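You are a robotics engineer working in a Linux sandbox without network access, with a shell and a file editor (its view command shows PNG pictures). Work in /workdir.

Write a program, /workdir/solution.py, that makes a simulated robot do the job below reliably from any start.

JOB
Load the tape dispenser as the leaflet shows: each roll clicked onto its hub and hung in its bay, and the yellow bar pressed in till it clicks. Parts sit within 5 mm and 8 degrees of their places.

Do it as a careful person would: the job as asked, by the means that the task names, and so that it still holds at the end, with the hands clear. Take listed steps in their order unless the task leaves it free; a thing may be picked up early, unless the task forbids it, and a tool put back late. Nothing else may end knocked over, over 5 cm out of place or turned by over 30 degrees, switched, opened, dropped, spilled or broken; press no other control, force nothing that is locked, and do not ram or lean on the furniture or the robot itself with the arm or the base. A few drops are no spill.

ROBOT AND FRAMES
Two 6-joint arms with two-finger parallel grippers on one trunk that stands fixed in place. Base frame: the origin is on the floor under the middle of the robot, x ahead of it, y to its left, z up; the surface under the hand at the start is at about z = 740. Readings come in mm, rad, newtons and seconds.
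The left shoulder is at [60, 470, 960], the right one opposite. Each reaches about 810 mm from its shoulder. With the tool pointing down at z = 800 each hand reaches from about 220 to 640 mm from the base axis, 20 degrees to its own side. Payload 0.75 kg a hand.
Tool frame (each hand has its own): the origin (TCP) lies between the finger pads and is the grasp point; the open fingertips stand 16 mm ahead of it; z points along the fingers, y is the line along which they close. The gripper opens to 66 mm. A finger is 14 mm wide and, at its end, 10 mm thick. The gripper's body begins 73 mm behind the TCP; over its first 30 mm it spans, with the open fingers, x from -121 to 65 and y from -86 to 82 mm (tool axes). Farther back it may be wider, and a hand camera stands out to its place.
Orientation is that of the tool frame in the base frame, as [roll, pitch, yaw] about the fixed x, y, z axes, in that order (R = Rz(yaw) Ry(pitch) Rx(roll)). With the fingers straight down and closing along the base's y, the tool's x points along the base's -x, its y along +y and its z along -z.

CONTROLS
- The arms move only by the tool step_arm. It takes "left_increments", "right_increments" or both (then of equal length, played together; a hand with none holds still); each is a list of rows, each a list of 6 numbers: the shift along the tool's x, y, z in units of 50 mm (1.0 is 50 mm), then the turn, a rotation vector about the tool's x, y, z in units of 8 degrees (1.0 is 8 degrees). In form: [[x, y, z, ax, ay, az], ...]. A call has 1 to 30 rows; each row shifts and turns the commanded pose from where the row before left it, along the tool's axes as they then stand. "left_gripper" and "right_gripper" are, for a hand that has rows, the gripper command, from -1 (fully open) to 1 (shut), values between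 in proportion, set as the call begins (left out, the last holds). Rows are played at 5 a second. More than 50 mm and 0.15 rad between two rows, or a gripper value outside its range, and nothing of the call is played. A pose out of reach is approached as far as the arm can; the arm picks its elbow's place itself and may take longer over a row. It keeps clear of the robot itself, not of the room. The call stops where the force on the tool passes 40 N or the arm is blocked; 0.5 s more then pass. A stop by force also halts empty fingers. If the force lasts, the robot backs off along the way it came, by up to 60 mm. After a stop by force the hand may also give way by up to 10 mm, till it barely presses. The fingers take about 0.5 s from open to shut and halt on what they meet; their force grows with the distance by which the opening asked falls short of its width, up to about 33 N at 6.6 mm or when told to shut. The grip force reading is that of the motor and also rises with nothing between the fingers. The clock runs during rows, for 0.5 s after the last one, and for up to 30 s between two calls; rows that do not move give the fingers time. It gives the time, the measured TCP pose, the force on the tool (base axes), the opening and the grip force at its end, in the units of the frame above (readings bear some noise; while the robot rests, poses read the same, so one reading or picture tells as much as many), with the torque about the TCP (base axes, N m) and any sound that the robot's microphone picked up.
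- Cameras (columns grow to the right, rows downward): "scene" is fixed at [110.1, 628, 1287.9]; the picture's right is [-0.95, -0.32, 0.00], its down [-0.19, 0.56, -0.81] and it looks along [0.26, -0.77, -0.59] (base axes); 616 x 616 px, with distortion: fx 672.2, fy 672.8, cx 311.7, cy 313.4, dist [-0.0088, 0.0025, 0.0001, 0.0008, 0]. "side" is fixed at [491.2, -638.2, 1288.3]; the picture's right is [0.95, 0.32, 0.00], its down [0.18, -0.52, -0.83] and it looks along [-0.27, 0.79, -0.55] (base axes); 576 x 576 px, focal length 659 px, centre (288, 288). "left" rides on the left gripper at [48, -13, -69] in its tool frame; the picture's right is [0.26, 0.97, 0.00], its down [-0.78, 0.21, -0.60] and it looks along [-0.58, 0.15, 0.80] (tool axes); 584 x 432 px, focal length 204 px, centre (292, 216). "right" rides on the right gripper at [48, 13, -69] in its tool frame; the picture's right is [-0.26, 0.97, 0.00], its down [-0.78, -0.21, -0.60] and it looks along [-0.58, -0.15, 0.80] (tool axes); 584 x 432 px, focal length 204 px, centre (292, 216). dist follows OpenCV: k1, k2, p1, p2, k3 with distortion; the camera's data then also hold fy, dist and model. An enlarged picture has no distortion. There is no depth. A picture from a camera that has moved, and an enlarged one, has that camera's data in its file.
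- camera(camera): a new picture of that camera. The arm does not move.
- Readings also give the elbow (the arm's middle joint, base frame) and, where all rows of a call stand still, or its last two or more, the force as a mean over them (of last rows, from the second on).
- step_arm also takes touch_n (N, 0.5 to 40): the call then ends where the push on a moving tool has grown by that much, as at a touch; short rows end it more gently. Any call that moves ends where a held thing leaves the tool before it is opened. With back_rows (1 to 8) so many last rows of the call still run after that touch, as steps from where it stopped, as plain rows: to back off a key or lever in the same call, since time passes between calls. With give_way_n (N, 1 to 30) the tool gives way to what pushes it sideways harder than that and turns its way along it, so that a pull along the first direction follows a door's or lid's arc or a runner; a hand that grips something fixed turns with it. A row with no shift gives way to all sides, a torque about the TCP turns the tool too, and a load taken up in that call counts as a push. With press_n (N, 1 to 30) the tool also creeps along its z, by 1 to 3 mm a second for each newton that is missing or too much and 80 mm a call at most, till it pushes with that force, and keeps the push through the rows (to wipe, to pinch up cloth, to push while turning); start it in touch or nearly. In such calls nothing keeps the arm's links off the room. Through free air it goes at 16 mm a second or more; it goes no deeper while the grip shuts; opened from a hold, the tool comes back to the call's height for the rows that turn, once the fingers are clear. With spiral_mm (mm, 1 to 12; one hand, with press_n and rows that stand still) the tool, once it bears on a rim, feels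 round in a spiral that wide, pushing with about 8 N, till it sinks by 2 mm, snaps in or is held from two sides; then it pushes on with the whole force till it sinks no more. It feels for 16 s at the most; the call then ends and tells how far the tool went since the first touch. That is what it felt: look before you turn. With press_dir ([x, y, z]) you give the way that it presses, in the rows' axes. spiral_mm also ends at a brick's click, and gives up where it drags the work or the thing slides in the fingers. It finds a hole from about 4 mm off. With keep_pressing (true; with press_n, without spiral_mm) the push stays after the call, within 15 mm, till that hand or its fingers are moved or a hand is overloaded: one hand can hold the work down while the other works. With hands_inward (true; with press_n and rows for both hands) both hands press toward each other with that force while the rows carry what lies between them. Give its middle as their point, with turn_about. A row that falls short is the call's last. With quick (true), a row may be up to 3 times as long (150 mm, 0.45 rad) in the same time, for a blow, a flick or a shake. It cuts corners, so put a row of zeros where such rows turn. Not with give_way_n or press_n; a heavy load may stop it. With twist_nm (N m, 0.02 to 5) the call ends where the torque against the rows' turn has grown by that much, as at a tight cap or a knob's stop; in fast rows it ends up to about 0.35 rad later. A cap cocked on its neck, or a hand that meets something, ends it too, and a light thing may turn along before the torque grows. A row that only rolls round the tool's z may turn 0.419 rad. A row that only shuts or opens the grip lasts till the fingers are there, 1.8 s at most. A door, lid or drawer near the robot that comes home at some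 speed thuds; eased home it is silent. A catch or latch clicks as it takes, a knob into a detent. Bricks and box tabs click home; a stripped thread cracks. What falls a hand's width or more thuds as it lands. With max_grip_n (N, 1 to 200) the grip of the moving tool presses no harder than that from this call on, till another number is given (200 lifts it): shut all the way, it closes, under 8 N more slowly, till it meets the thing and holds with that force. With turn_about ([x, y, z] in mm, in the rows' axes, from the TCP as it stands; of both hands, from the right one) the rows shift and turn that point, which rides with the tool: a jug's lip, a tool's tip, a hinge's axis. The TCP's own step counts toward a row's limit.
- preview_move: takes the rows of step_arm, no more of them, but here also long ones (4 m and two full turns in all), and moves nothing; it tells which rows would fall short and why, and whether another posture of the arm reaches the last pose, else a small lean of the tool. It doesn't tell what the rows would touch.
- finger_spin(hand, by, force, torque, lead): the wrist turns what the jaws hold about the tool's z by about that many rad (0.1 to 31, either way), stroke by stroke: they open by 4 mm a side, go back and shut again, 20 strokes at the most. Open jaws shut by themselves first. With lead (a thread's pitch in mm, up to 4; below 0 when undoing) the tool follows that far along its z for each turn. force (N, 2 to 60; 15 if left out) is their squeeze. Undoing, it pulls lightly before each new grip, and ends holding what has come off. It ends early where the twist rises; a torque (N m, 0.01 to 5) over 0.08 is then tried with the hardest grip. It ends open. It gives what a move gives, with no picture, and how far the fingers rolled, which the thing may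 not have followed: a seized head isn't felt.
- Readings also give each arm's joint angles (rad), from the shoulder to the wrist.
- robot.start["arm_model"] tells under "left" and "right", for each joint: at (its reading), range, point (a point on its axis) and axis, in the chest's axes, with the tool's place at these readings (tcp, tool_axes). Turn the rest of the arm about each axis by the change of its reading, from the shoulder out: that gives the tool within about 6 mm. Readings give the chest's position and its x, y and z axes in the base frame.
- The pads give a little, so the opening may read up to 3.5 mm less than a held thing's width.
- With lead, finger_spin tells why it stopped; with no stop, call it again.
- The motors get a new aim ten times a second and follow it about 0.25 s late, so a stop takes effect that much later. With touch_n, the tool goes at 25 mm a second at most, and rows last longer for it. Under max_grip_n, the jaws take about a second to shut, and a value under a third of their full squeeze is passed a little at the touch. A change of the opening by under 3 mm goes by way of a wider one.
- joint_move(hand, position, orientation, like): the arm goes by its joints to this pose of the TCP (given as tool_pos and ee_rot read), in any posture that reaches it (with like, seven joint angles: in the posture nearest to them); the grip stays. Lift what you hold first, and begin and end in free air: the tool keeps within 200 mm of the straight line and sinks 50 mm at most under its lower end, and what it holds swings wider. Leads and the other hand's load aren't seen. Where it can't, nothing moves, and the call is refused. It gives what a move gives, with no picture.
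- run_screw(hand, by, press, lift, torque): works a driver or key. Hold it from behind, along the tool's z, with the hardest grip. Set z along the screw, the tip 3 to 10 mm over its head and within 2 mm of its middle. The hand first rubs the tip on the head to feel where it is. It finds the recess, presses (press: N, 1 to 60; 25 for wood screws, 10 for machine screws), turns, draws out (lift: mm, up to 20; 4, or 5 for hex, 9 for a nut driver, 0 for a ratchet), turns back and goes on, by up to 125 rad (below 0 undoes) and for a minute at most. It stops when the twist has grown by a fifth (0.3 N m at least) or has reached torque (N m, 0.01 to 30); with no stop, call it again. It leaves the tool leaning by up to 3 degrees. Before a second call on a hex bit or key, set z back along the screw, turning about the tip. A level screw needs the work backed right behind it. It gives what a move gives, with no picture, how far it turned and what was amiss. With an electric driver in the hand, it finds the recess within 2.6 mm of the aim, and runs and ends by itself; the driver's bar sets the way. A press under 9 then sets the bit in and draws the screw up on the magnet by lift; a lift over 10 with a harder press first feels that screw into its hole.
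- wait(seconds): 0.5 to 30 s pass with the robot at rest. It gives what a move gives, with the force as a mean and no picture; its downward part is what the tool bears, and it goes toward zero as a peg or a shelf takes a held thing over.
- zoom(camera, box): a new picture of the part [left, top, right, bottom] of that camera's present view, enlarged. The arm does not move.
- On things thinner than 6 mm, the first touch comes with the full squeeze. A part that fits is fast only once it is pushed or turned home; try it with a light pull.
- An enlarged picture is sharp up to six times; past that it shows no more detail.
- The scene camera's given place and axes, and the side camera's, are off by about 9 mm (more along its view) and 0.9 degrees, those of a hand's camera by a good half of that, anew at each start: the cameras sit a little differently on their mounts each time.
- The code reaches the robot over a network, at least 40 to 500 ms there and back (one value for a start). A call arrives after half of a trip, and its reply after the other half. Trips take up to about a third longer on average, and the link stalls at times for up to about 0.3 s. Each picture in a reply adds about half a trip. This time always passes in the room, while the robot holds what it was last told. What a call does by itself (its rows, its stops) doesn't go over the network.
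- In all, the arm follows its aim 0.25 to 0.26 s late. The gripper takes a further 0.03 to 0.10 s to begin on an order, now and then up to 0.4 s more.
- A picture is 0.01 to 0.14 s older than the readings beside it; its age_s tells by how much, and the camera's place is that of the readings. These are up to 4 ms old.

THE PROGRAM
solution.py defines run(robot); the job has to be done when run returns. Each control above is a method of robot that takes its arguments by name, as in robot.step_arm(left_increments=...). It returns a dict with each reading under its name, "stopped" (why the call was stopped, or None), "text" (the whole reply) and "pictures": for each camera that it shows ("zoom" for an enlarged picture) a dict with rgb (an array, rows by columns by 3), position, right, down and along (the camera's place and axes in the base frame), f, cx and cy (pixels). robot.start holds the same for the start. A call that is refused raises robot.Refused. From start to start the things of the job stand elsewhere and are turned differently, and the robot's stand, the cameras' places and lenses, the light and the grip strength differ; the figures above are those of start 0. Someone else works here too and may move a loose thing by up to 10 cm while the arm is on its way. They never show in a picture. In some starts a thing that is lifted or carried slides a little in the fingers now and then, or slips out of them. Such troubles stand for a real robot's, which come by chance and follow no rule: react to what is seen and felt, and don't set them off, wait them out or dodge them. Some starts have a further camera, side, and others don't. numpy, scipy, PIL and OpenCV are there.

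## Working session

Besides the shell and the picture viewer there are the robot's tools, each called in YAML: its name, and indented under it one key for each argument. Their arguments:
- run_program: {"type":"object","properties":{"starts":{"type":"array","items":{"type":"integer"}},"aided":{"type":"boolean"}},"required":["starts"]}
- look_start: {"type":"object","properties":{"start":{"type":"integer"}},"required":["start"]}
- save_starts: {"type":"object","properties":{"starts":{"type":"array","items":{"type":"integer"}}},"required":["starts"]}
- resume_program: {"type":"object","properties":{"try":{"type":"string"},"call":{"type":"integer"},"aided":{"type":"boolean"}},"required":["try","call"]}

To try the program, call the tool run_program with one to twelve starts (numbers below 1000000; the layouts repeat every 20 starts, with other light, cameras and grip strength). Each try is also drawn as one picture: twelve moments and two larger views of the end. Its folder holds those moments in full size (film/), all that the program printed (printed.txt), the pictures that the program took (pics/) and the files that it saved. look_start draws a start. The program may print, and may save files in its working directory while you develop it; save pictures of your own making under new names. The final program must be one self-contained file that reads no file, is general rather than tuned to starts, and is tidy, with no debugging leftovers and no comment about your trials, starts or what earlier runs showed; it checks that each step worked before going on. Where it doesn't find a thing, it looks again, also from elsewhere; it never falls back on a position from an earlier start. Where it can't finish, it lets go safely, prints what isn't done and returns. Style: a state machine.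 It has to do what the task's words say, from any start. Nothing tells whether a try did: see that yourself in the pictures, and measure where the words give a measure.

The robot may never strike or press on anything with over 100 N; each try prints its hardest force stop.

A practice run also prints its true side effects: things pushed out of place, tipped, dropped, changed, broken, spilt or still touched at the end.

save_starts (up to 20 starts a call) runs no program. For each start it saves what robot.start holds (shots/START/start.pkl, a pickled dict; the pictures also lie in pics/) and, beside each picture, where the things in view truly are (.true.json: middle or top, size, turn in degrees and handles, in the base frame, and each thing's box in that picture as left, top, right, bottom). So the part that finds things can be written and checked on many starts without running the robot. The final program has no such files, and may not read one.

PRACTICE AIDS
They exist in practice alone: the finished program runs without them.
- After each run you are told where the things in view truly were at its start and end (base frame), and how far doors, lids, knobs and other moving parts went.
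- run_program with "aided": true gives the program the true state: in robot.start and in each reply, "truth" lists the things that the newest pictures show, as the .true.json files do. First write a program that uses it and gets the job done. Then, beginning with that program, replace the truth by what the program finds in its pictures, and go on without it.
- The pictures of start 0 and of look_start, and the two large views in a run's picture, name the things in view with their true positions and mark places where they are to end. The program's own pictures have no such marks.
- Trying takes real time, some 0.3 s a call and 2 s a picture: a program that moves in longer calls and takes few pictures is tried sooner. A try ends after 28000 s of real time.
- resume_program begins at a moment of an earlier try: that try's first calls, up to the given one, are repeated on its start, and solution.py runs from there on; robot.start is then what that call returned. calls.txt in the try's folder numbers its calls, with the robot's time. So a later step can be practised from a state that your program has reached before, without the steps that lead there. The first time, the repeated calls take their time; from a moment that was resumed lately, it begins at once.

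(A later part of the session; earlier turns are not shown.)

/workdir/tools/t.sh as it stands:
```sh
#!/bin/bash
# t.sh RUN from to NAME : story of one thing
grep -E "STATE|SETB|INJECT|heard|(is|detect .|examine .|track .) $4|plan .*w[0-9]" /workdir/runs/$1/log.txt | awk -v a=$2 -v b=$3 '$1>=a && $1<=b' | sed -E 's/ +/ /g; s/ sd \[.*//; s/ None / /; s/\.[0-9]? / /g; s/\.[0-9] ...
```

View /tmp/e.png

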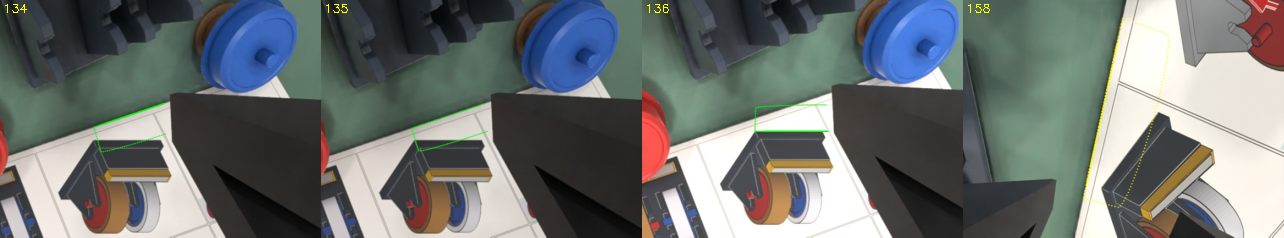

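```bash
cd /workdir; grep -h INJECT runs/030_start{40,41,43,44,45,48}/log.txt | cut -c1-70; N=22 W=130 tools/t.sh 030_start45 30 165 'bar'; echo; N=26 W=130 tools/t.sh 030_start48 40 170 'bar'
```

```text
43   ! INJECT drop bar [480.3  23.4 864.3]
146   ! INJECT drop white roll [330.5 177.2 775.4]
257   ! INJECT drop white reel [386.5  38.5 869.7]
438   ! INJECT drop kraft reel [ 462.4 -132.5  837.3]
42   ! INJECT drop bar [415.2 175.3 864. ]
205   ! INJECT drop white reel [557.7 302.9 835.4]
34   ! INJECT drop bar [460.1  54.6 770.5]
155   ! INJECT drop white roll [338.7 227.9 774.4]
37   ! INJECT drop bar [536.2  86.2 808.7]
120   ! INJECT drop white roll [399.6 254.  774.6]
676   ! INJECT drop white reel [516.1 246.4 834.9]
868   ! INJECT drop kraft reel [505.3 -34.6 817.6]
33   ! INJECT drop bar [596.4  58.  778.1]
380   ! INJECT drop white roll [432.9 209.  809.6]
631   ! INJECT drop white reel [462.3 121.4 866.8]
80   ! INJECT drop bar [477.9 125.7 766.3]
33 ! INJECT drop bar [596 58 778]
35 SETBACK pick the bar slipped from the left hand
35 is bar left [594 58 792] [-12 -0 86] truth ([597, 51, 753], -99, 0)
35:recover 39:survey 52 detect r bar True [594 48 753 ] [-0 0 80]
52 is bar [594 48 753 ] [-0 0 80] truth ([597, 51, 753], -99, 0)
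52:examine 58 examine l bar True [594 51 753 ] [-0 0 80]
59 is bar [597 50 753 ] [-0 0 80] truth ([597, 51, 753], -99, 0)
59:pick 59 plan 0.37 lw18 0 [1.9, 0.32, 3.35, 0.02, -0.35, -0.01]
63 track l bar True e0.87 c0.61 sh1.00 [ 0 0 -0 0 0 -0 ]
67 track l bar True e0.87 c0.60 sh0.75 [ 0 0 -0 0 -0 0 ]
69 SETBACK pick something is in the way of the left hand
69 is bar [597 52 753 ] [-0 0 80] truth ([597, 51, 753], -99, 0)
69:recover 75:survey 86 track r bar True e0.82 c0.34 sh1.00 [-0 1 -0 -0 0 0 ]
86 is bar [596 51 752] [-0 0 80] truth ([597, 51, 753], -99, 0)
86:examine 92 examine l bar True [594 53 753 ] [-0 0 80]
93 is bar [597 52 753 ] [-0 0 80] truth ([597, 51, 753], -99, 0)
93:pick 93 plan 0.29 lw18 0 [0.71, 0.32, 2.56, 0, -0.4, -0.15]
97 track l bar True e0.86 c0.55 sh0.97 [-0 0 -0 0 0 -0 ]
101 track l bar True e0.87 c0.57 sh0.82 [ 0 0 -0 0 -0 0 ]
112 SETBACK pick something is in the way of the left hand
112 is bar left [600 56 754] [-23 -0 73] truth ([597, 50, 756], -108, 23)
112:recover 117 is bar left [601 55 822] [-23 -0 73] truth ([598, 49, 825], -108, 23)

41:survey 54 detect r bar True [483 128 744] [-90 3 161]
54 is bar [483 128 744] [-90 3 161] truth ([485, 121, 749], -20, 90)
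54:examine 60 examine l bar True [484 126 747] [-90 3 163]
61 is bar [483 126 747] [-90 4 163] truth ([485, 121, 749], -20, 90)
61:pick 61 plan 0.34 lw16 3 [0.67, 4, 0, -0, -0]
66 track l bar True e0.84 c0.50 sh0.66 [ 1 2 -10 -4 -0 -1]
70 track l bar True e0.72 c0.43 sh1.00 [ 1 -3 1 4 -0 -1]
80 ! INJECT drop bar [477 125 766]
82 SETBACK pick the bar slipped from the left hand
82 is bar left [473 113 766] [-89 0 163] truth ([475, 104, 749], -20, 90)
82:recover 87:survey 102 detect r bar True [475 110 744] [-90 2 161]
102 is bar [475 110 744] [-90 2 161] truth ([475, 104, 749], -20, 90)
102:survey 115 track l bar True e0.70 c0.51 sh1.00 [-1 5 -0 -2 -0 2]
115 is bar [476 110 741] [-95 4 162] truth ([475, 104, 749], -20, 90)
115:survey 126 track r bar True e0.77 c0.46 sh0.79 [ 1 -5 0 2 0 -2]
126 is bar [472 111 745] [-93 1 162] truth ([475, 104, 749], -20, 90)
126:survey 136 track l bar True e0.77 c0.42 sh1.00 [-0 -1 1 2 -0 0]
136 is bar [472 110 746] [-91 2 162] truth ([475, 104, 749], -20, 90)
136:survey 148 track r bar True e0.79 c0.54 sh0.74 [-0 0 -0 1 0 -1]
148 is bar [470 111 747] [-91 1 162] truth ([475, 104, 749], -20, 90)
148:survey 160 track l bar True e0.64 c0.61 sh0.51 [-1 2 0 0 -0 1]
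160:survey 
```

```bash
cd /workdir; ls; wc -l src/*; cat src/10_geometry.py src/20_shapes.py
```

```text
dev
pics
runs
shots
solution.py
src
src_v1
src_v2
src_v3
start0
tools
    98 src/10_geometry.py
   189 src/20_shapes.py
   241 src/30_vision.py
   229 src/40_arm.py
   159 src/50_eyes.py
   284 src/60_motion.py
   292 src/70_plans.py
   489 src/80_job.py
     2 src/90_run.py
  1983 total
"""Load the tape dispenser: press the bar in, click each roll onto its hub and hang it in its bay.

The hand cameras fit known shapes to their pictures. A Kalman filter turns these fits into the
places of the parts and the errors of the arms, and a state machine (class Job) does the work.
Lengths are in mm and angles in rad. A pose is a 4 x 4 matrix; a twist is a shift and a rotation vector.
"""
import copy
import functools
import itertools
import math

import cv2
import numpy as np
from scipy.spatial.distance import cdist

TABLE = 740.0
UP = np.array([0.0, 0.0, 1.0])
DOWN = np.diag([-1.0, 1.0, -1.0, 1.0])
RANDOM = np.random.default_rng(0)


# ---------------------------------------------------------------- poses

def move(x=0.0, y=0.0, z=0.0):
    pose = np.eye(4)
    pose[:3, 3] = x, y, z
    return pose


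def turn(axis, angle):
    i, j = (axis + 1) % 3, (axis + 2) % 3
    pose = np.eye(4)
    pose[i, i] = pose[j, j] = math.cos(angle)
    pose[j, i] = math.sin(angle)
    pose[i, j] = -pose[j, i]
    return pose


def inv(pose):
    back = np.eye(4)
    back[:3, :3] = pose[:3, :3].T
    back[:3, 3] = -pose[:3, 3] @ pose[:3, :3]
    return back


def carry(pose, points):
    return np.asarray(points, float) @ pose[:3, :3].T + pose[:3, 3]


def from_twist(twist):
    pose = move(*twist[:3])
    pose[:3, :3] = cv2.Rodrigues(np.array(twist[3:], float))[0]
    return pose


def to_twist(pose):
    spin = np.array([pose[2, 1] - pose[1, 2], pose[0, 2] - pose[2, 0], pose[1, 0] - pose[0, 1]]) / 2
    sine = math.sqrt(spin @ spin)
    angle = math.atan2(sine, (pose[0, 0] + pose[1, 1] + pose[2, 2] - 1) / 2)
    return np.concatenate([pose[:3, 3], spin * (angle / sine if sine > 1e-12 else 1.0)])


def from_angles(position, angles):
    return move(*position) @ turn(2, angles[2]) @ turn(1, angles[1]) @ turn(0, angles[0])


def to_angles(pose):
    return [math.atan2(pose[2, 1], pose[2, 2]), math.atan2(-pose[2, 0], math.hypot(pose[0, 0], pose[1, 0])),
            math.atan2(pose[1, 0], pose[0, 0])]


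def norm(vectors):
    return np.sqrt(np.square(vectors).sum(-1))


def angle_between(a, b):
    return math.atan2(norm(np.cross(a, b)), np.dot(a, b))


def aligned(pose, axis, direction):
    """The pose, turned about its origin by the least that lays one of its axes along a direction."""
    spin = np.cross(pose[:3, axis], direction)
    spin *= angle_between(pose[:3, axis], direction) / max(norm(spin), 1e-12)
    return pose @ from_twist([0, 0, 0, *(spin @ pose[:3, :3])])


def shifted(pose, direction, distance):
    return move(*(np.asarray(direction) * distance)) @ pose


def about(point, rotation):
    return move(*point) @ rotation @ inv(move(*point))


def degrees(*angles):
    return [math.radians(angle) for angle in angles]


# ---------------------------------------------------------------- shapes

# Colours as (log red/green, log blue/green, log brightness) relative to the mat: mean and spread.
SLATE = (0.10, 0.19, -0.45), (0.07, 0.09, 0.7)
BLUE = (-0.27, 0.66, -0.1), (0.25, 0.22, 0.8)
RED = (1.2, 0.02, -0.3), (0.4, 0.15, 0.8)
WHITE = (0.2, 0.14, 0.7), (0.08, 0.08, 0.42)
KRAFT = (0.43, -0.25, 0.0), (0.1, 0.13, 0.7)
YELLOW = (0.37, -0.8, -0.1), (0.13, 0.42, 0.8)
BLACK = (0.19, 0.12, -1.3), (0.12, 0.12, 0.75)

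POST_TOP, POST_Y, PEG_X, PEG_LENGTH = 63.5, -64.0, 40.0, 10.0
WALL_TOP, SEAT_Y, SEAT_Z = 90.0, 18.0, 72.0
STAND_TOP, FLANGE_LOW, FLANGE_HIGH = 25.0, 15.0, 16.0
BORE, CORE, AXLE = 38.0, 39.9, 6.0
BAR_HEIGHT, BAR_WIDTH = 26.0, 18.0
FINGERTIP, PAD_X = 16.0, 3.3


def loft(rings, caps=True):
    """Corners and faces of the solid that joins a row of rings, each running counter-clockwise."""
    n, count = len(rings[0]), len(rings)
    faces = [[r * n + i, r * n + (i + 1) % n, (r + 1) * n + (i + 1) % n, (r + 1) * n + i]
             for r in range(count - 1) for i in range(n)]
    if caps:
        faces += [list(range(n))[::-1], list(range((count - 1) * n, count * n))]
    return [corner for ring in rings for corner in ring], faces


def circle(r, z, count=48):
    return [(r * math.cos(a), r * math.sin(a), z) for a in np.arange(count) * 2 * math.pi / count]


def lathe(profile, caps=True):
    return loft([circle(r, z) for r, z in profile], caps)


def rectangle(x0, x1, y0, y1, z):
    return [(x0, y0, z), (x1, y0, z), (x1, y1, z), (x0, y1, z)]


def rounded_box(x, y, z0, z1, r):
    def ring(inset, z):
        return [(sx * (x - r) + (r - inset) * math.cos(a + k * math.pi / 2),
                 sy * (y - r) + (r - inset) * math.sin(a + k * math.pi / 2), z)
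                for k, (sx, sy) in enumerate([(1, 1), (-1, 1), (-1, -1), (1, -1)]) for a in degrees(0, 30, 60, 90)]
    arc = [(0.98 * r * (1 - math.sin(a)), r * (1 - math.cos(a))) for a in degrees(0, 22.5, 45, 67.5, 90)]
    return loft([ring(inset, z0 + rise) for inset, rise in arc] + [ring(inset, z1 - rise) for inset, rise in arc[::-1]])


def face_normal(ring):
    normal = np.cross(ring, np.roll(ring, -1, 0)).sum(0)
    return normal / (norm(normal) + 1e-12)


class Shape:
    """A mesh with the edges that a camera can see, and boxes and tubes that bound it.

    marks are outlines drawn on it. spots tell its sides apart: each is a colour, whether it is there, and points.
    """

    def __init__(self, solids, colours=(), marks=(), boxes=(), tubes=(), spots=()):
        self.colours, self.boxes, self.tubes, self.spots, self.aloft = tuple(colours), boxes, tubes, spots, False
        corners, faces = [], []
        for solid_corners, solid_faces in solids:
            faces += [[i + len(corners) for i in face] for face in solid_faces]
            corners += solid_corners
        beside, triangles, normals = {}, [], []
        for face in faces:
            normal = face_normal([corners[i] for i in face])
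            for pair in zip(face, face[1:] + face[:1]):
                beside.setdefault(tuple(sorted(pair)), []).append(normal)
            triangles += [(face[0], b, c) for b, c in zip(face[1:], face[2:])]
            normals += [normal] * (len(face) - 2)
        for mark in marks:
            normal = face_normal(mark)
            for i in range(len(mark)):
                beside[len(corners) + i, len(corners) + (i + 1) % len(mark)] = [normal]
            corners += mark
        self.corners, self.triangles, self.normals = np.array(corners, float), np.array(triangles), np.array(normals)
        self.edges = np.array(list(beside))
        self.sides = np.array([(pair[0], pair[-1]) for pair in beside.values()])
        self.sharp = np.array([len(pair) == 1 or pair[0] @ pair[1] < 0.9 for pair in beside.values()])
        self.middle = (self.corners.min(0) + self.corners.max(0)) / 2
        self.radius = norm(self.corners - self.middle).max()
        grids = [[np.linspace(a, b, 2 + int((b - a) / 20)) for a, b in zip(*box)] for box in boxes]
        rings = [circle(r, z, 6 + int(r / 3)) for _, r, *levels in tubes for z in levels]
        self.hull = np.array([point for points in [itertools.product(*grid) for grid in grids] + rings for point in points])

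    def held(self):
        """The same shape up in the air, where it may be in any light and before any background."""
        twin = copy.copy(self)
        twin.colours, twin.aloft = tuple((mean, (1.4 * spread[0], 1.4 * spread[1], 1.5)) for mean, spread in self.colours), True
        return twin

    def lowest(self, pose):
        return carry(pose, self.corners)[:, 2].min()

    def laid(self, rotation):
        """The pose with this rotation in which the shape just touches z = 0 under its middle."""
        pose = rotation @ move(*-self.middle)
        return move(z=-self.lowest(pose)) @ pose

    def hides(self, pose, points):
        """Which of these points, in a camera's frame, lie behind the shape at this pose."""
        corners, normals = carry(pose, self.corners), self.normals @ pose[:3, :3].T
        offsets = (normals * corners[self.triangles[:, 0]]).sum(1)
        front = offsets < 0
        a, b, c = corners[self.triangles[front].T]
        s0, s1, s2 = (points @ np.cross(u, v).T < 0 for u, v in ((a, b), (b, c), (c, a)))
        winding = (s0 & s1 & s2).astype(np.int8) - ~(s0 | s1 | s2)
        return (winding * (points @ normals[front].T - offsets[front] < -0.7)).sum(1) > 0

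    def distance(self, points):
        """Signed distance of points, in the shape's frame, from its boxes and tubes."""
        gaps = [np.maximum(low - points, points - high) for low, high in np.array(self.boxes, float)]
        r, z = norm(points[:, :2]), points[:, 2]
        gaps += [np.stack([np.maximum(r0 - r, r - r1), np.maximum(z0 - z, z - z1)], 1) for r0, r1, z0, z1 in self.tubes]
        return np.min([norm(np.maximum(gap, 0)) + np.minimum(gap.max(1), 0) for gap in gaps], 0)


def dispenser_shape():
    """Origin under the base; the bar's post lies toward -y and the bays side by side along x."""
    half = [(50, 16), (22, WALL_TOP), (13.5, WALL_TOP), (6.6, 79), (6.6, 69), (3, 66)]
    wall = [(SEAT_Y + y, z) for y, z in half] + [(SEAT_Y - y, z) for y, z in half[::-1]]
    solids = [rounded_box(66, 80, 0, 16, 4.7), loft([rectangle(-58, 58, -75, -53, z) for z in (16, POST_TOP)])]
    boxes = [((-66, -80, 0), (66, 80, 16)), ((-58, -75, 0), (58, -53, POST_TOP))]
    for x in (-55.75, -17.25, 5.25, 55.75):
        solids.append(loft([[(x + side, y, z) for y, z in wall] for side in (-4, 4)]))
    for y, z in ((23, WALL_TOP), (31, 75), (40, 55), (48, 33)):
        boxes.append(((-60, SEAT_Y - y, 0), (60, SEAT_Y + y, z)))
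    sockets = [rectangle(x - 6.8, x + 6.8, POST_Y - 6.8, POST_Y + 6.8, POST_TOP) for x in (-PEG_X, PEG_X)]
    return Shape(solids, [SLATE], sockets, boxes)


def bar_shape():
    """Origin between the feet of the pegs, x along the bar."""
    pegs = [loft([rectangle(x - 5, x + 5, -5, 5, z) for z in (0, PEG_LENGTH)]) for x in (-PEG_X, PEG_X)]
    along = np.linspace(-30, 30, 5)
    plate = [(x, 0, BAR_HEIGHT) for x in along]
    paint = [(x, y, z) for x in along for y, z in ((-9, 18), (9, 18), (0, PEG_LENGTH))]
    paint += [(x, y, z) for x in (-PEG_X, PEG_X) for y, z in ((-5, 4), (5, 4), (0, 0))]
    return Shape([rounded_box(58, BAR_WIDTH / 2, PEG_LENGTH, BAR_HEIGHT, 2)] + pegs, [YELLOW],
                 [rectangle(-55.4, 55.4, -7, 7, BAR_HEIGHT)], [((-58, -9, 0), (58, 9, BAR_HEIGHT))],
                 spots=[(YELLOW, False, plate), (YELLOW, True, paint)])


def roll_shape(radius, width, colour):
    ring = lathe([(BORE, 0), (radius, 0), (radius, width), (BORE, width), (BORE, 0)], caps=False)
    return Shape([ring], [colour], [circle(CORE, width), circle(CORE, 0)[::-1]], tubes=[(BORE, radius, 0, width)])


def hub_shape(width, colours, radius=None):
    """Origin at the axle's end on the flange side; with a radius, the hub bears its roll."""
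    top = FLANGE_HIGH + width
    outside = [(42.5, FLANGE_LOW), (42.5, FLANGE_HIGH), (37.4, FLANGE_HIGH)]
    if radius:
        outside[2:] = [(radius, FLANGE_HIGH), (radius, top), (BORE, top), (BORE, top - 3)]
    profile = [(AXLE, 0), (AXLE, FLANGE_LOW), *outside, (37.4, top - 3), (34, top + 1), (31, top + 1), (31, top - 1),
               (AXLE, top - 1), (AXLE, top + 14.5), (AXLE - 0.5, top + 15.5), (AXLE - 1.5, top + 16)]
    tubes = [(-99, radius or 42.5, FLANGE_LOW, top + 1), (-99, AXLE, 0, top + 16)]
    spots = [(colours[-1], True, circle(40.3, FLANGE_LOW, 12)), (colours[-1], False, circle(40.3, top, 12))]
    return Shape([lathe(profile)], colours, [circle(CORE, top)] if radius else [], tubes=tubes, spots=spots if radius else ())


def finger_pair(rings, opening):
    return [loft([[(x, side * (opening / 2 + y), z) for x, y, z in ring[::side]] for ring in rings]) for side in (1, -1)]


def fingers_shape(opening):
    """The blades of the two fingers in the tool frame; only their outlines count."""
    rings = [[(-17.1, 4.1, -28), (17.7, 2.5, -28), (16.5, 21.6, -28), (-17.1, 18, -28)],
             rectangle(-1.8, 8.3, 0, 0.5, FINGERTIP)]
    shape = Shape(finger_pair(rings, opening), [BLACK])
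    keep = shape.corners[shape.edges, 2].max(1) > 0
    shape.edges, shape.sides, shape.sharp = shape.edges[keep], shape.sides[keep], np.zeros(keep.sum(), bool)
    return shape


def hand_shape(opening):
    """A little more than the fingers and the gripper's body: all that may be in the way of a view."""
    rings = [rectangle(-26, 22, 8, 25, -75), rectangle(-30, 27, 6, 24, -56), rectangle(-31, 30, 4.5, 23, -44),
             rectangle(-26, 29, 3.2, 22, -34), rectangle(-20, 19, 2, 21, -26), rectangle(-3, 9.5, -0.8, 2, 17)]
    solids = finger_pair(rings, opening)
    solids.append(loft([rectangle(-33, 33, -77, 77, z) for z in (-135, -73)]))
    solids.append(loft([rectangle(-115, -30, -25, 25, z) for z in (-140, -88)]))
    return Shape(solids)
```

```bash
cd /workdir; cat src/30_vision.py
```

```text
# ---------------------------------------------------------------- fitting shapes to pictures

MAT = np.array([83.0, 102.0, 89.5])
NOISE = RANDOM.normal(size=(6000, 6))


def log_colour(rgb):
    """Log red/green, log blue/green and log brightness."""
    return np.log(rgb + 8) @ np.float32([[1, 0, 1 / 3], [-1, -1, 1 / 3], [0, 1, 1 / 3]])


def colour_gains(picture):
    """Factors that give the mat its own colour; the black fingers give the first guess of the camera's cast."""
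    rgb = cv2.blur(np.asarray(picture['rgb'], np.float32), (3, 3)).reshape(-1, 3)
    low, high = np.percentile(rgb.sum(1), (8, 22))
    black = rgb[(rgb.sum(1) >= low) & (rgb.sum(1) <= high)].mean(0) + 1
    gains = (black.mean() / black) ** 0.9
    for _ in range(4):
        is_mat = norm((log_colour(rgb * gains) - log_colour(MAT)) / (0.1, 0.1, 0.8)) < 1
        if is_mat.mean() > 0.015:
            gains = MAT / np.median(rgb[is_mat], 0)
    return gains


class View:
    """One picture, with the maps of colour and of edges that the fits read."""

    def __init__(self, picture, gains):
        self.f, self.centre, self.gains = picture['f'], np.array([picture['cx'], picture['cy']]) - 0.5, gains
        self.rgb = cv2.GaussianBlur(np.float32(picture['rgb'] * gains), (0, 0), 0.7)
        self.size = np.array(self.rgb.shape[1::-1])
        self.colour = log_colour(self.rgb) - log_colour(MAT)
        self.colour[np.median(picture['rgb'], 2) > 248] = WHITE[0]
        self.maps = {}

    def project(self, points):
        return points[..., :2] / np.maximum(points[..., 2:], 1.0) * self.f + self.centre

    def likeness(self, colours):
        """For each pixel, how well it matches one of these colours, from 0 to 1."""
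        if colours not in self.maps:
            misfit = np.min([norm((self.colour - mean) / spread) for mean, spread in colours], 0)
            self.maps[colours] = (1 / (1 + (misfit / 1.3) ** 6)).astype(np.float32)
        return self.maps[colours]

    def mismatch(self, shape, pose):
        """How wrong the colours are at those of a shape's spots that face the camera, from 0 to 1."""
        errors = []
        for colour, there, points in shape.spots:
            seen = carry(pose, points)
            x, y = np.clip(self.project(seen[~shape.hides(pose, seen)]).round(), 0, self.size - 1).astype(int).T
            errors.extend(np.abs(self.likeness((colour,))[y, x] - there))
        return sum(errors) / max(len(errors), 1)

    def ridges(self, blur):
        """For eight directions, how clearly an edge runs across that direction near each pixel."""
        if blur not in self.maps:
            smooth = cv2.GaussianBlur(self.rgb, (0, 0), 1.0)
            smooth_x, smooth_y = (cv2.Sobel(smooth, -1, *order) / 8 for order in ((1, 0), (0, 1)))
            xx, xy, yy = ((a * b).sum(2) / (smooth.mean(2) + 30) ** 2
                          for a, b in ((smooth_x, smooth_x), (smooth_x, smooth_y), (smooth_y, smooth_y)))
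            layers = []
            for k in range(8):
                c, s = math.cos(k * math.pi / 8), math.sin(k * math.pi / 8)
                across = np.maximum(c * c * xx + 2 * c * s * xy + s * s * yy, 0)
                layer = across / (xx + yy + 0.05 ** 2)
                layers.append(cv2.GaussianBlur(layer ** 3, (0, 0), blur))
            self.maps[blur] = np.array(layers)
        return self.maps[blur]

    def nearest_edges(self, pixels, normals, reach):
        """How far along its normal each pixel is from an edge, and how sure that is."""
        steps = np.arange(-3 * reach - 3, 3 * reach + 3.1, 0.5)
        along = normals[:, ::-1] * [-1, 1]
        lines = (pixels[:, None] + steps[:, None] * normals[:, None]).astype(np.float32)
        profile = np.mean([cv2.remap(self.rgb, lines + np.float32(k * along[:, None]), None, cv2.INTER_LINEAR,
                                     borderMode=cv2.BORDER_REPLICATE) for k in (-1.5, 0, 1.5)], 0)
        slope = norm(profile[:, 2:] - profile[:, :-2])
        before, here, after = slope[:, :-2], slope[:, 1:-1], slope[:, 2:]
        offset = steps[2:-2] + np.clip(0.25 * (after - before) / np.maximum(2 * here - after - before, 1e-6), -0.25, 0.25)
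        contrast = (here / (profile[:, 2:-2].mean(2) + 30)) ** 2
        weight = ((here >= before) & (here > after)) * contrast / (contrast + 0.09 ** 2)
        weight *= np.exp(-0.5 * (offset / reach) ** 2) * (0.2 + here / (here.max(1, keepdims=True) + 1e-9))
        total = weight.sum(1)
        return (weight * offset).sum(1) / (total + 1e-9), total / (total + 0.15)


class Outline:
    """Points on the visible edges of a shape, at a pose in the camera's frame."""

    def __init__(self, view, shape, pose, blockers, count):
        self.view, self.shape = view, shape
        start, end = shape.corners[shape.edges.T]
        front = ((shape.sides * (start - inv(pose)[:3, 3])[:, None]).sum(2) < 0).T
        depth = np.minimum(carry(pose, start)[:, 2], carry(pose, end)[:, 2])
        shown = ((front[0] != front[1]) | (front[0] & shape.sharp)) & (depth > 5)
        start, way = start[shown], (end - start)[shown]
        lengths = norm(view.project(carry(pose, start + way)) - view.project(carry(pose, start))).clip(1e-6, 600)
        ends = np.cumsum(lengths)
        marks = np.arange(1.5, lengths.sum(), max(3.0, lengths.sum() / count))
        edge = np.searchsorted(ends, marks)
        points, way = start[edge] + way[edge] * (1 - (ends[edge] - marks) / lengths[edge])[:, None], way[edge]
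        seen = carry(pose, points)
        own = ~shape.hides(pose, seen)
        pixels = view.project(seen)
        free = own & (pixels > 3).all(1) & (pixels < view.size - 4).all(1)
        for other, other_pose in blockers:
            free[free] = ~other.hides(other_pose, seen[free])
        self.points, self.way, self.share = points[free], way[free], free.sum() / max(own.sum(), 1)
        self.pixels, self.normals, self.slopes = self.linearise(pose)
        self.beside = [side * 2.5 * self.normals for side in (1, -1)]
        rays = [np.c_[(self.pixels + step - view.centre) / view.f, np.ones(len(step))] for step in self.beside]
        self.inside = [shape.hides(pose, 3000 * ray) for ray in rays]

    def linearise(self, pose):
        """Pixels, edge normals, and how a twist of the shape moves each pixel along its normal."""
        seen = carry(pose, self.points)
        pixels = self.view.project(seen)
        along = self.view.project(carry(pose, self.points + 1e-3 * self.way)) - pixels
        normals = along[:, ::-1] * [-1, 1] / (norm(along)[:, None] + 1e-12)
        pull = np.c_[normals * self.view.f, -(normals * (pixels - self.view.centre)).sum(1)] / seen[:, 2:] @ pose[:3, :3]
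        return pixels, normals, np.c_[pull, np.cross(self.points, pull)]

    def scores(self, pose, twists, blur, most_around=1.0):
        """How well edges and colours agree with the picture after each of these twists.

        The shape's colour counts for it inside the outline and, up to most_around, against it outside.
        """
        view = self.view
        spin = twists[:, None, 3:]
        swing = np.cross(spin, self.points)
        pixels = view.project(carry(pose, self.points + twists[:, None, :3] + swing + np.cross(spin, swing) / 2))

        def index(at):
            at = np.clip(np.rint(at), 0, view.size - 1).astype(int)
            return at[..., 1], at[..., 0]
        direction = np.rint(np.arctan2(self.normals[:, 1], self.normals[:, 0]) * 8 / math.pi).astype(int) % 8
        edges = view.ridges(blur)[(direction, *index(pixels))].mean(1)
        likeness = cv2.GaussianBlur(view.likeness(self.shape.colours), (0, 0), blur / 2)
        found, inside = np.hstack([likeness[index(pixels + step)] for step in self.beside]), np.hstack(self.inside)
        around = 0.25 if self.shape.aloft else np.minimum((found @ ~inside) / max((~inside).sum(), 1), most_around)
        return edges, (found @ inside) / max(inside.sum(), 1) - around


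class Fit:
    """A shape's pose in the camera's frame, refined from a guess, with its covariance and quality."""

    # How many points of the outline are used, and how many pixels each round of refinement reaches.
    WIDE, NEAR = (240, ((7, 5, 4), (3, 2, 1.5, 1.2, 1))), (240, ((3, 3, 2), (2, 1.5, 1.2, 1)))
    FINE = 900, ((2, 1.5, 1.2), (1, 1, 1))

    def __init__(self, view, shape, pose, expected, covariance, blockers, stages=FINE):
        self.pose, self.quality, self.share = pose, 0.0, 0.0
        self.coloured = self.good = self.sure = False
        prior = np.linalg.inv(covariance)
        for reaches in stages[1]:
            outline = Outline(view, shape, self.pose, blockers, stages[0])
            if len(outline.points) < 20:
                return
            for reach in reaches:
                pixels, normals, slopes = outline.linearise(self.pose)
                offsets, weights = view.nearest_edges(pixels, normals, reach)
                weighted = slopes.T * weights / (1.2 * reach) ** 2
                information, pull = weighted @ slopes, weighted @ offsets
                step = np.linalg.solve(information + prior, pull + prior @ to_twist(inv(self.pose) @ expected))
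                self.pose = self.pose @ from_twist(step)
        self.covariance = np.linalg.inv(information + np.diag([1e-4] * 3 + [1.0] * 3))
        self.measured = self.covariance @ (pull - information @ step)
        self.share, self.edge, self.slopes = outline.share, weights.mean(), slopes
        self.colour = outline.scores(self.pose, np.zeros((1, 6)), 1.0, 0.2 if self.edge > 0.7 else 1.0)[1][0]
        self.quality = self.edge + 0.3 * self.colour
        self.coloured = self.colour > (0.12 if shape.aloft or {YELLOW, KRAFT} & set(shape.colours) else 0.3)
        self.good = self.edge > (0.5 if self.coloured else 0.62)
        self.sure = self.coloured and self.edge > 0.5 and self.quality > 0.78


def likely_poses(view, shape, pose, covariance, blockers, tries, keep):
    """The best distinct poses among random draws round a pose, each with its score."""
    outline = Outline(view, shape, pose, blockers, 300)
    if len(outline.points) < 15:
        return []
    root = np.linalg.cholesky(covariance)
    spread = math.sqrt(((outline.slopes @ root) ** 2).sum(1).mean())
    blur = 1.0 if spread < 4 else 2.0 if spread < 12 else 4.0
    twists = NOISE[:tries] * np.linspace(0, 1, tries)[:, None] ** 0.2 * 1.5 @ root.T
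    edges, colours = outline.scores(pose, twists, blur)
    scores, best = edges + 0.5 * colours, []
    for _ in range(keep):
        top = twists[scores.argmax()]
        scores[norm((twists - top) @ outline.slopes.T) < 1.5 * blur * math.sqrt(len(outline.points))] = -9
        for size in (0.3, 0.15, 0.08):
            near = top + np.vstack([np.zeros(6), NOISE[:min(tries // 15, 150)] @ root.T * size])
            edges, colours = outline.scores(pose, near, max(1.0, blur / 2))
            top = near[(edges + 0.5 * colours).argmax()]
        best.append(((edges + 0.5 * colours).max(), pose @ from_twist(top)))
    return best


def best_fit(view, shape, expected, covariance, blockers):
    """Refine the likeliest guesses, then hop about the best, as it may have locked onto a neighbouring edge."""
    def refined(pose, stages):
        return Fit(view, shape, pose, expected, covariance, blockers, stages)
    tries, keep = (1500, 3) if covariance[:3, :3].trace() < 60 else (6000, 6)
    guesses = [expected] + [pose for _, pose in likely_poses(view, shape, expected, covariance, blockers, tries, keep)]
    best = max((refined(pose, stages) for pose in guesses for stages in (Fit.NEAR, Fit.WIDE)), key=lambda fit: fit.quality)
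    idle = 0
    while best.quality > 0 and idle < 10:
        spread = np.linalg.inv(best.slopes.T @ best.slopes / (9 * len(best.slopes)) + np.linalg.inv(covariance))
        fit = refined(best.pose @ from_twist(np.linalg.cholesky(spread) @ RANDOM.normal(size=6)), Fit.NEAR if idle % 3 else Fit.WIDE)
        idle = 0 if fit.quality > best.quality + 0.02 else idle + 1
        best = fit if fit.quality > best.quality else best
    return refined(best.pose, Fit.FINE)


def colour_peaks(view, camera, shape, attitudes, favour, keep):
    """Poses on the table where the picture's colours look like the shape: the best attitudes at up to four places."""
    cell, half = 3.0, int(shape.radius / 3.0) + 8
    x, y = np.meshgrid(190 + cell * np.arange(170), -450 + cell * np.arange(320))
    level = TABLE + carry(attitudes[0], shape.corners)[:, 2].mean()
    pixels = view.project(carry(inv(camera), np.dstack([x, y, np.full(x.shape, level)])))
    plan = cv2.remap(view.likeness(shape.colours), pixels.astype(np.float32), None, cv2.INTER_LINEAR)
    plan, layers = plan * np.float32(favour(x, y)), []
    for attitude in attitudes:
        inside = np.zeros((2 * half + 1,) * 2, np.uint8)
        for triangle in (carry(attitude, shape.corners)[shape.triangles, :2] / cell + half).round().astype(np.int32):
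            cv2.fillConvexPoly(inside, triangle, 1)
        around = cv2.dilate(inside, np.ones((13, 13), np.uint8)) - cv2.dilate(inside, np.ones((5, 5), np.uint8))
        layers.append(cv2.filter2D(plan, -1, np.float32(inside / inside.sum() - around / around.sum())))
    layers, peaks = np.array(layers), []
    least = max(0.02, 0.15 * layers.max())
    for _ in range(4):
        peak = np.unravel_index(layers.argmax(), layers.shape)
        if layers[peak] < least:
            break
        near = np.hypot(x - x[peak[1:]], y - y[peak[1:]]) < 0.7 * shape.radius
        local, layers[:, near] = layers[:, near], -1
        peaks += [move(x[near][local[k].argmax()], y[near][local[k].argmax()], TABLE) @ attitudes[k]
                  for k in np.argsort(-local.max(1))[:keep]]
    return peaks
```

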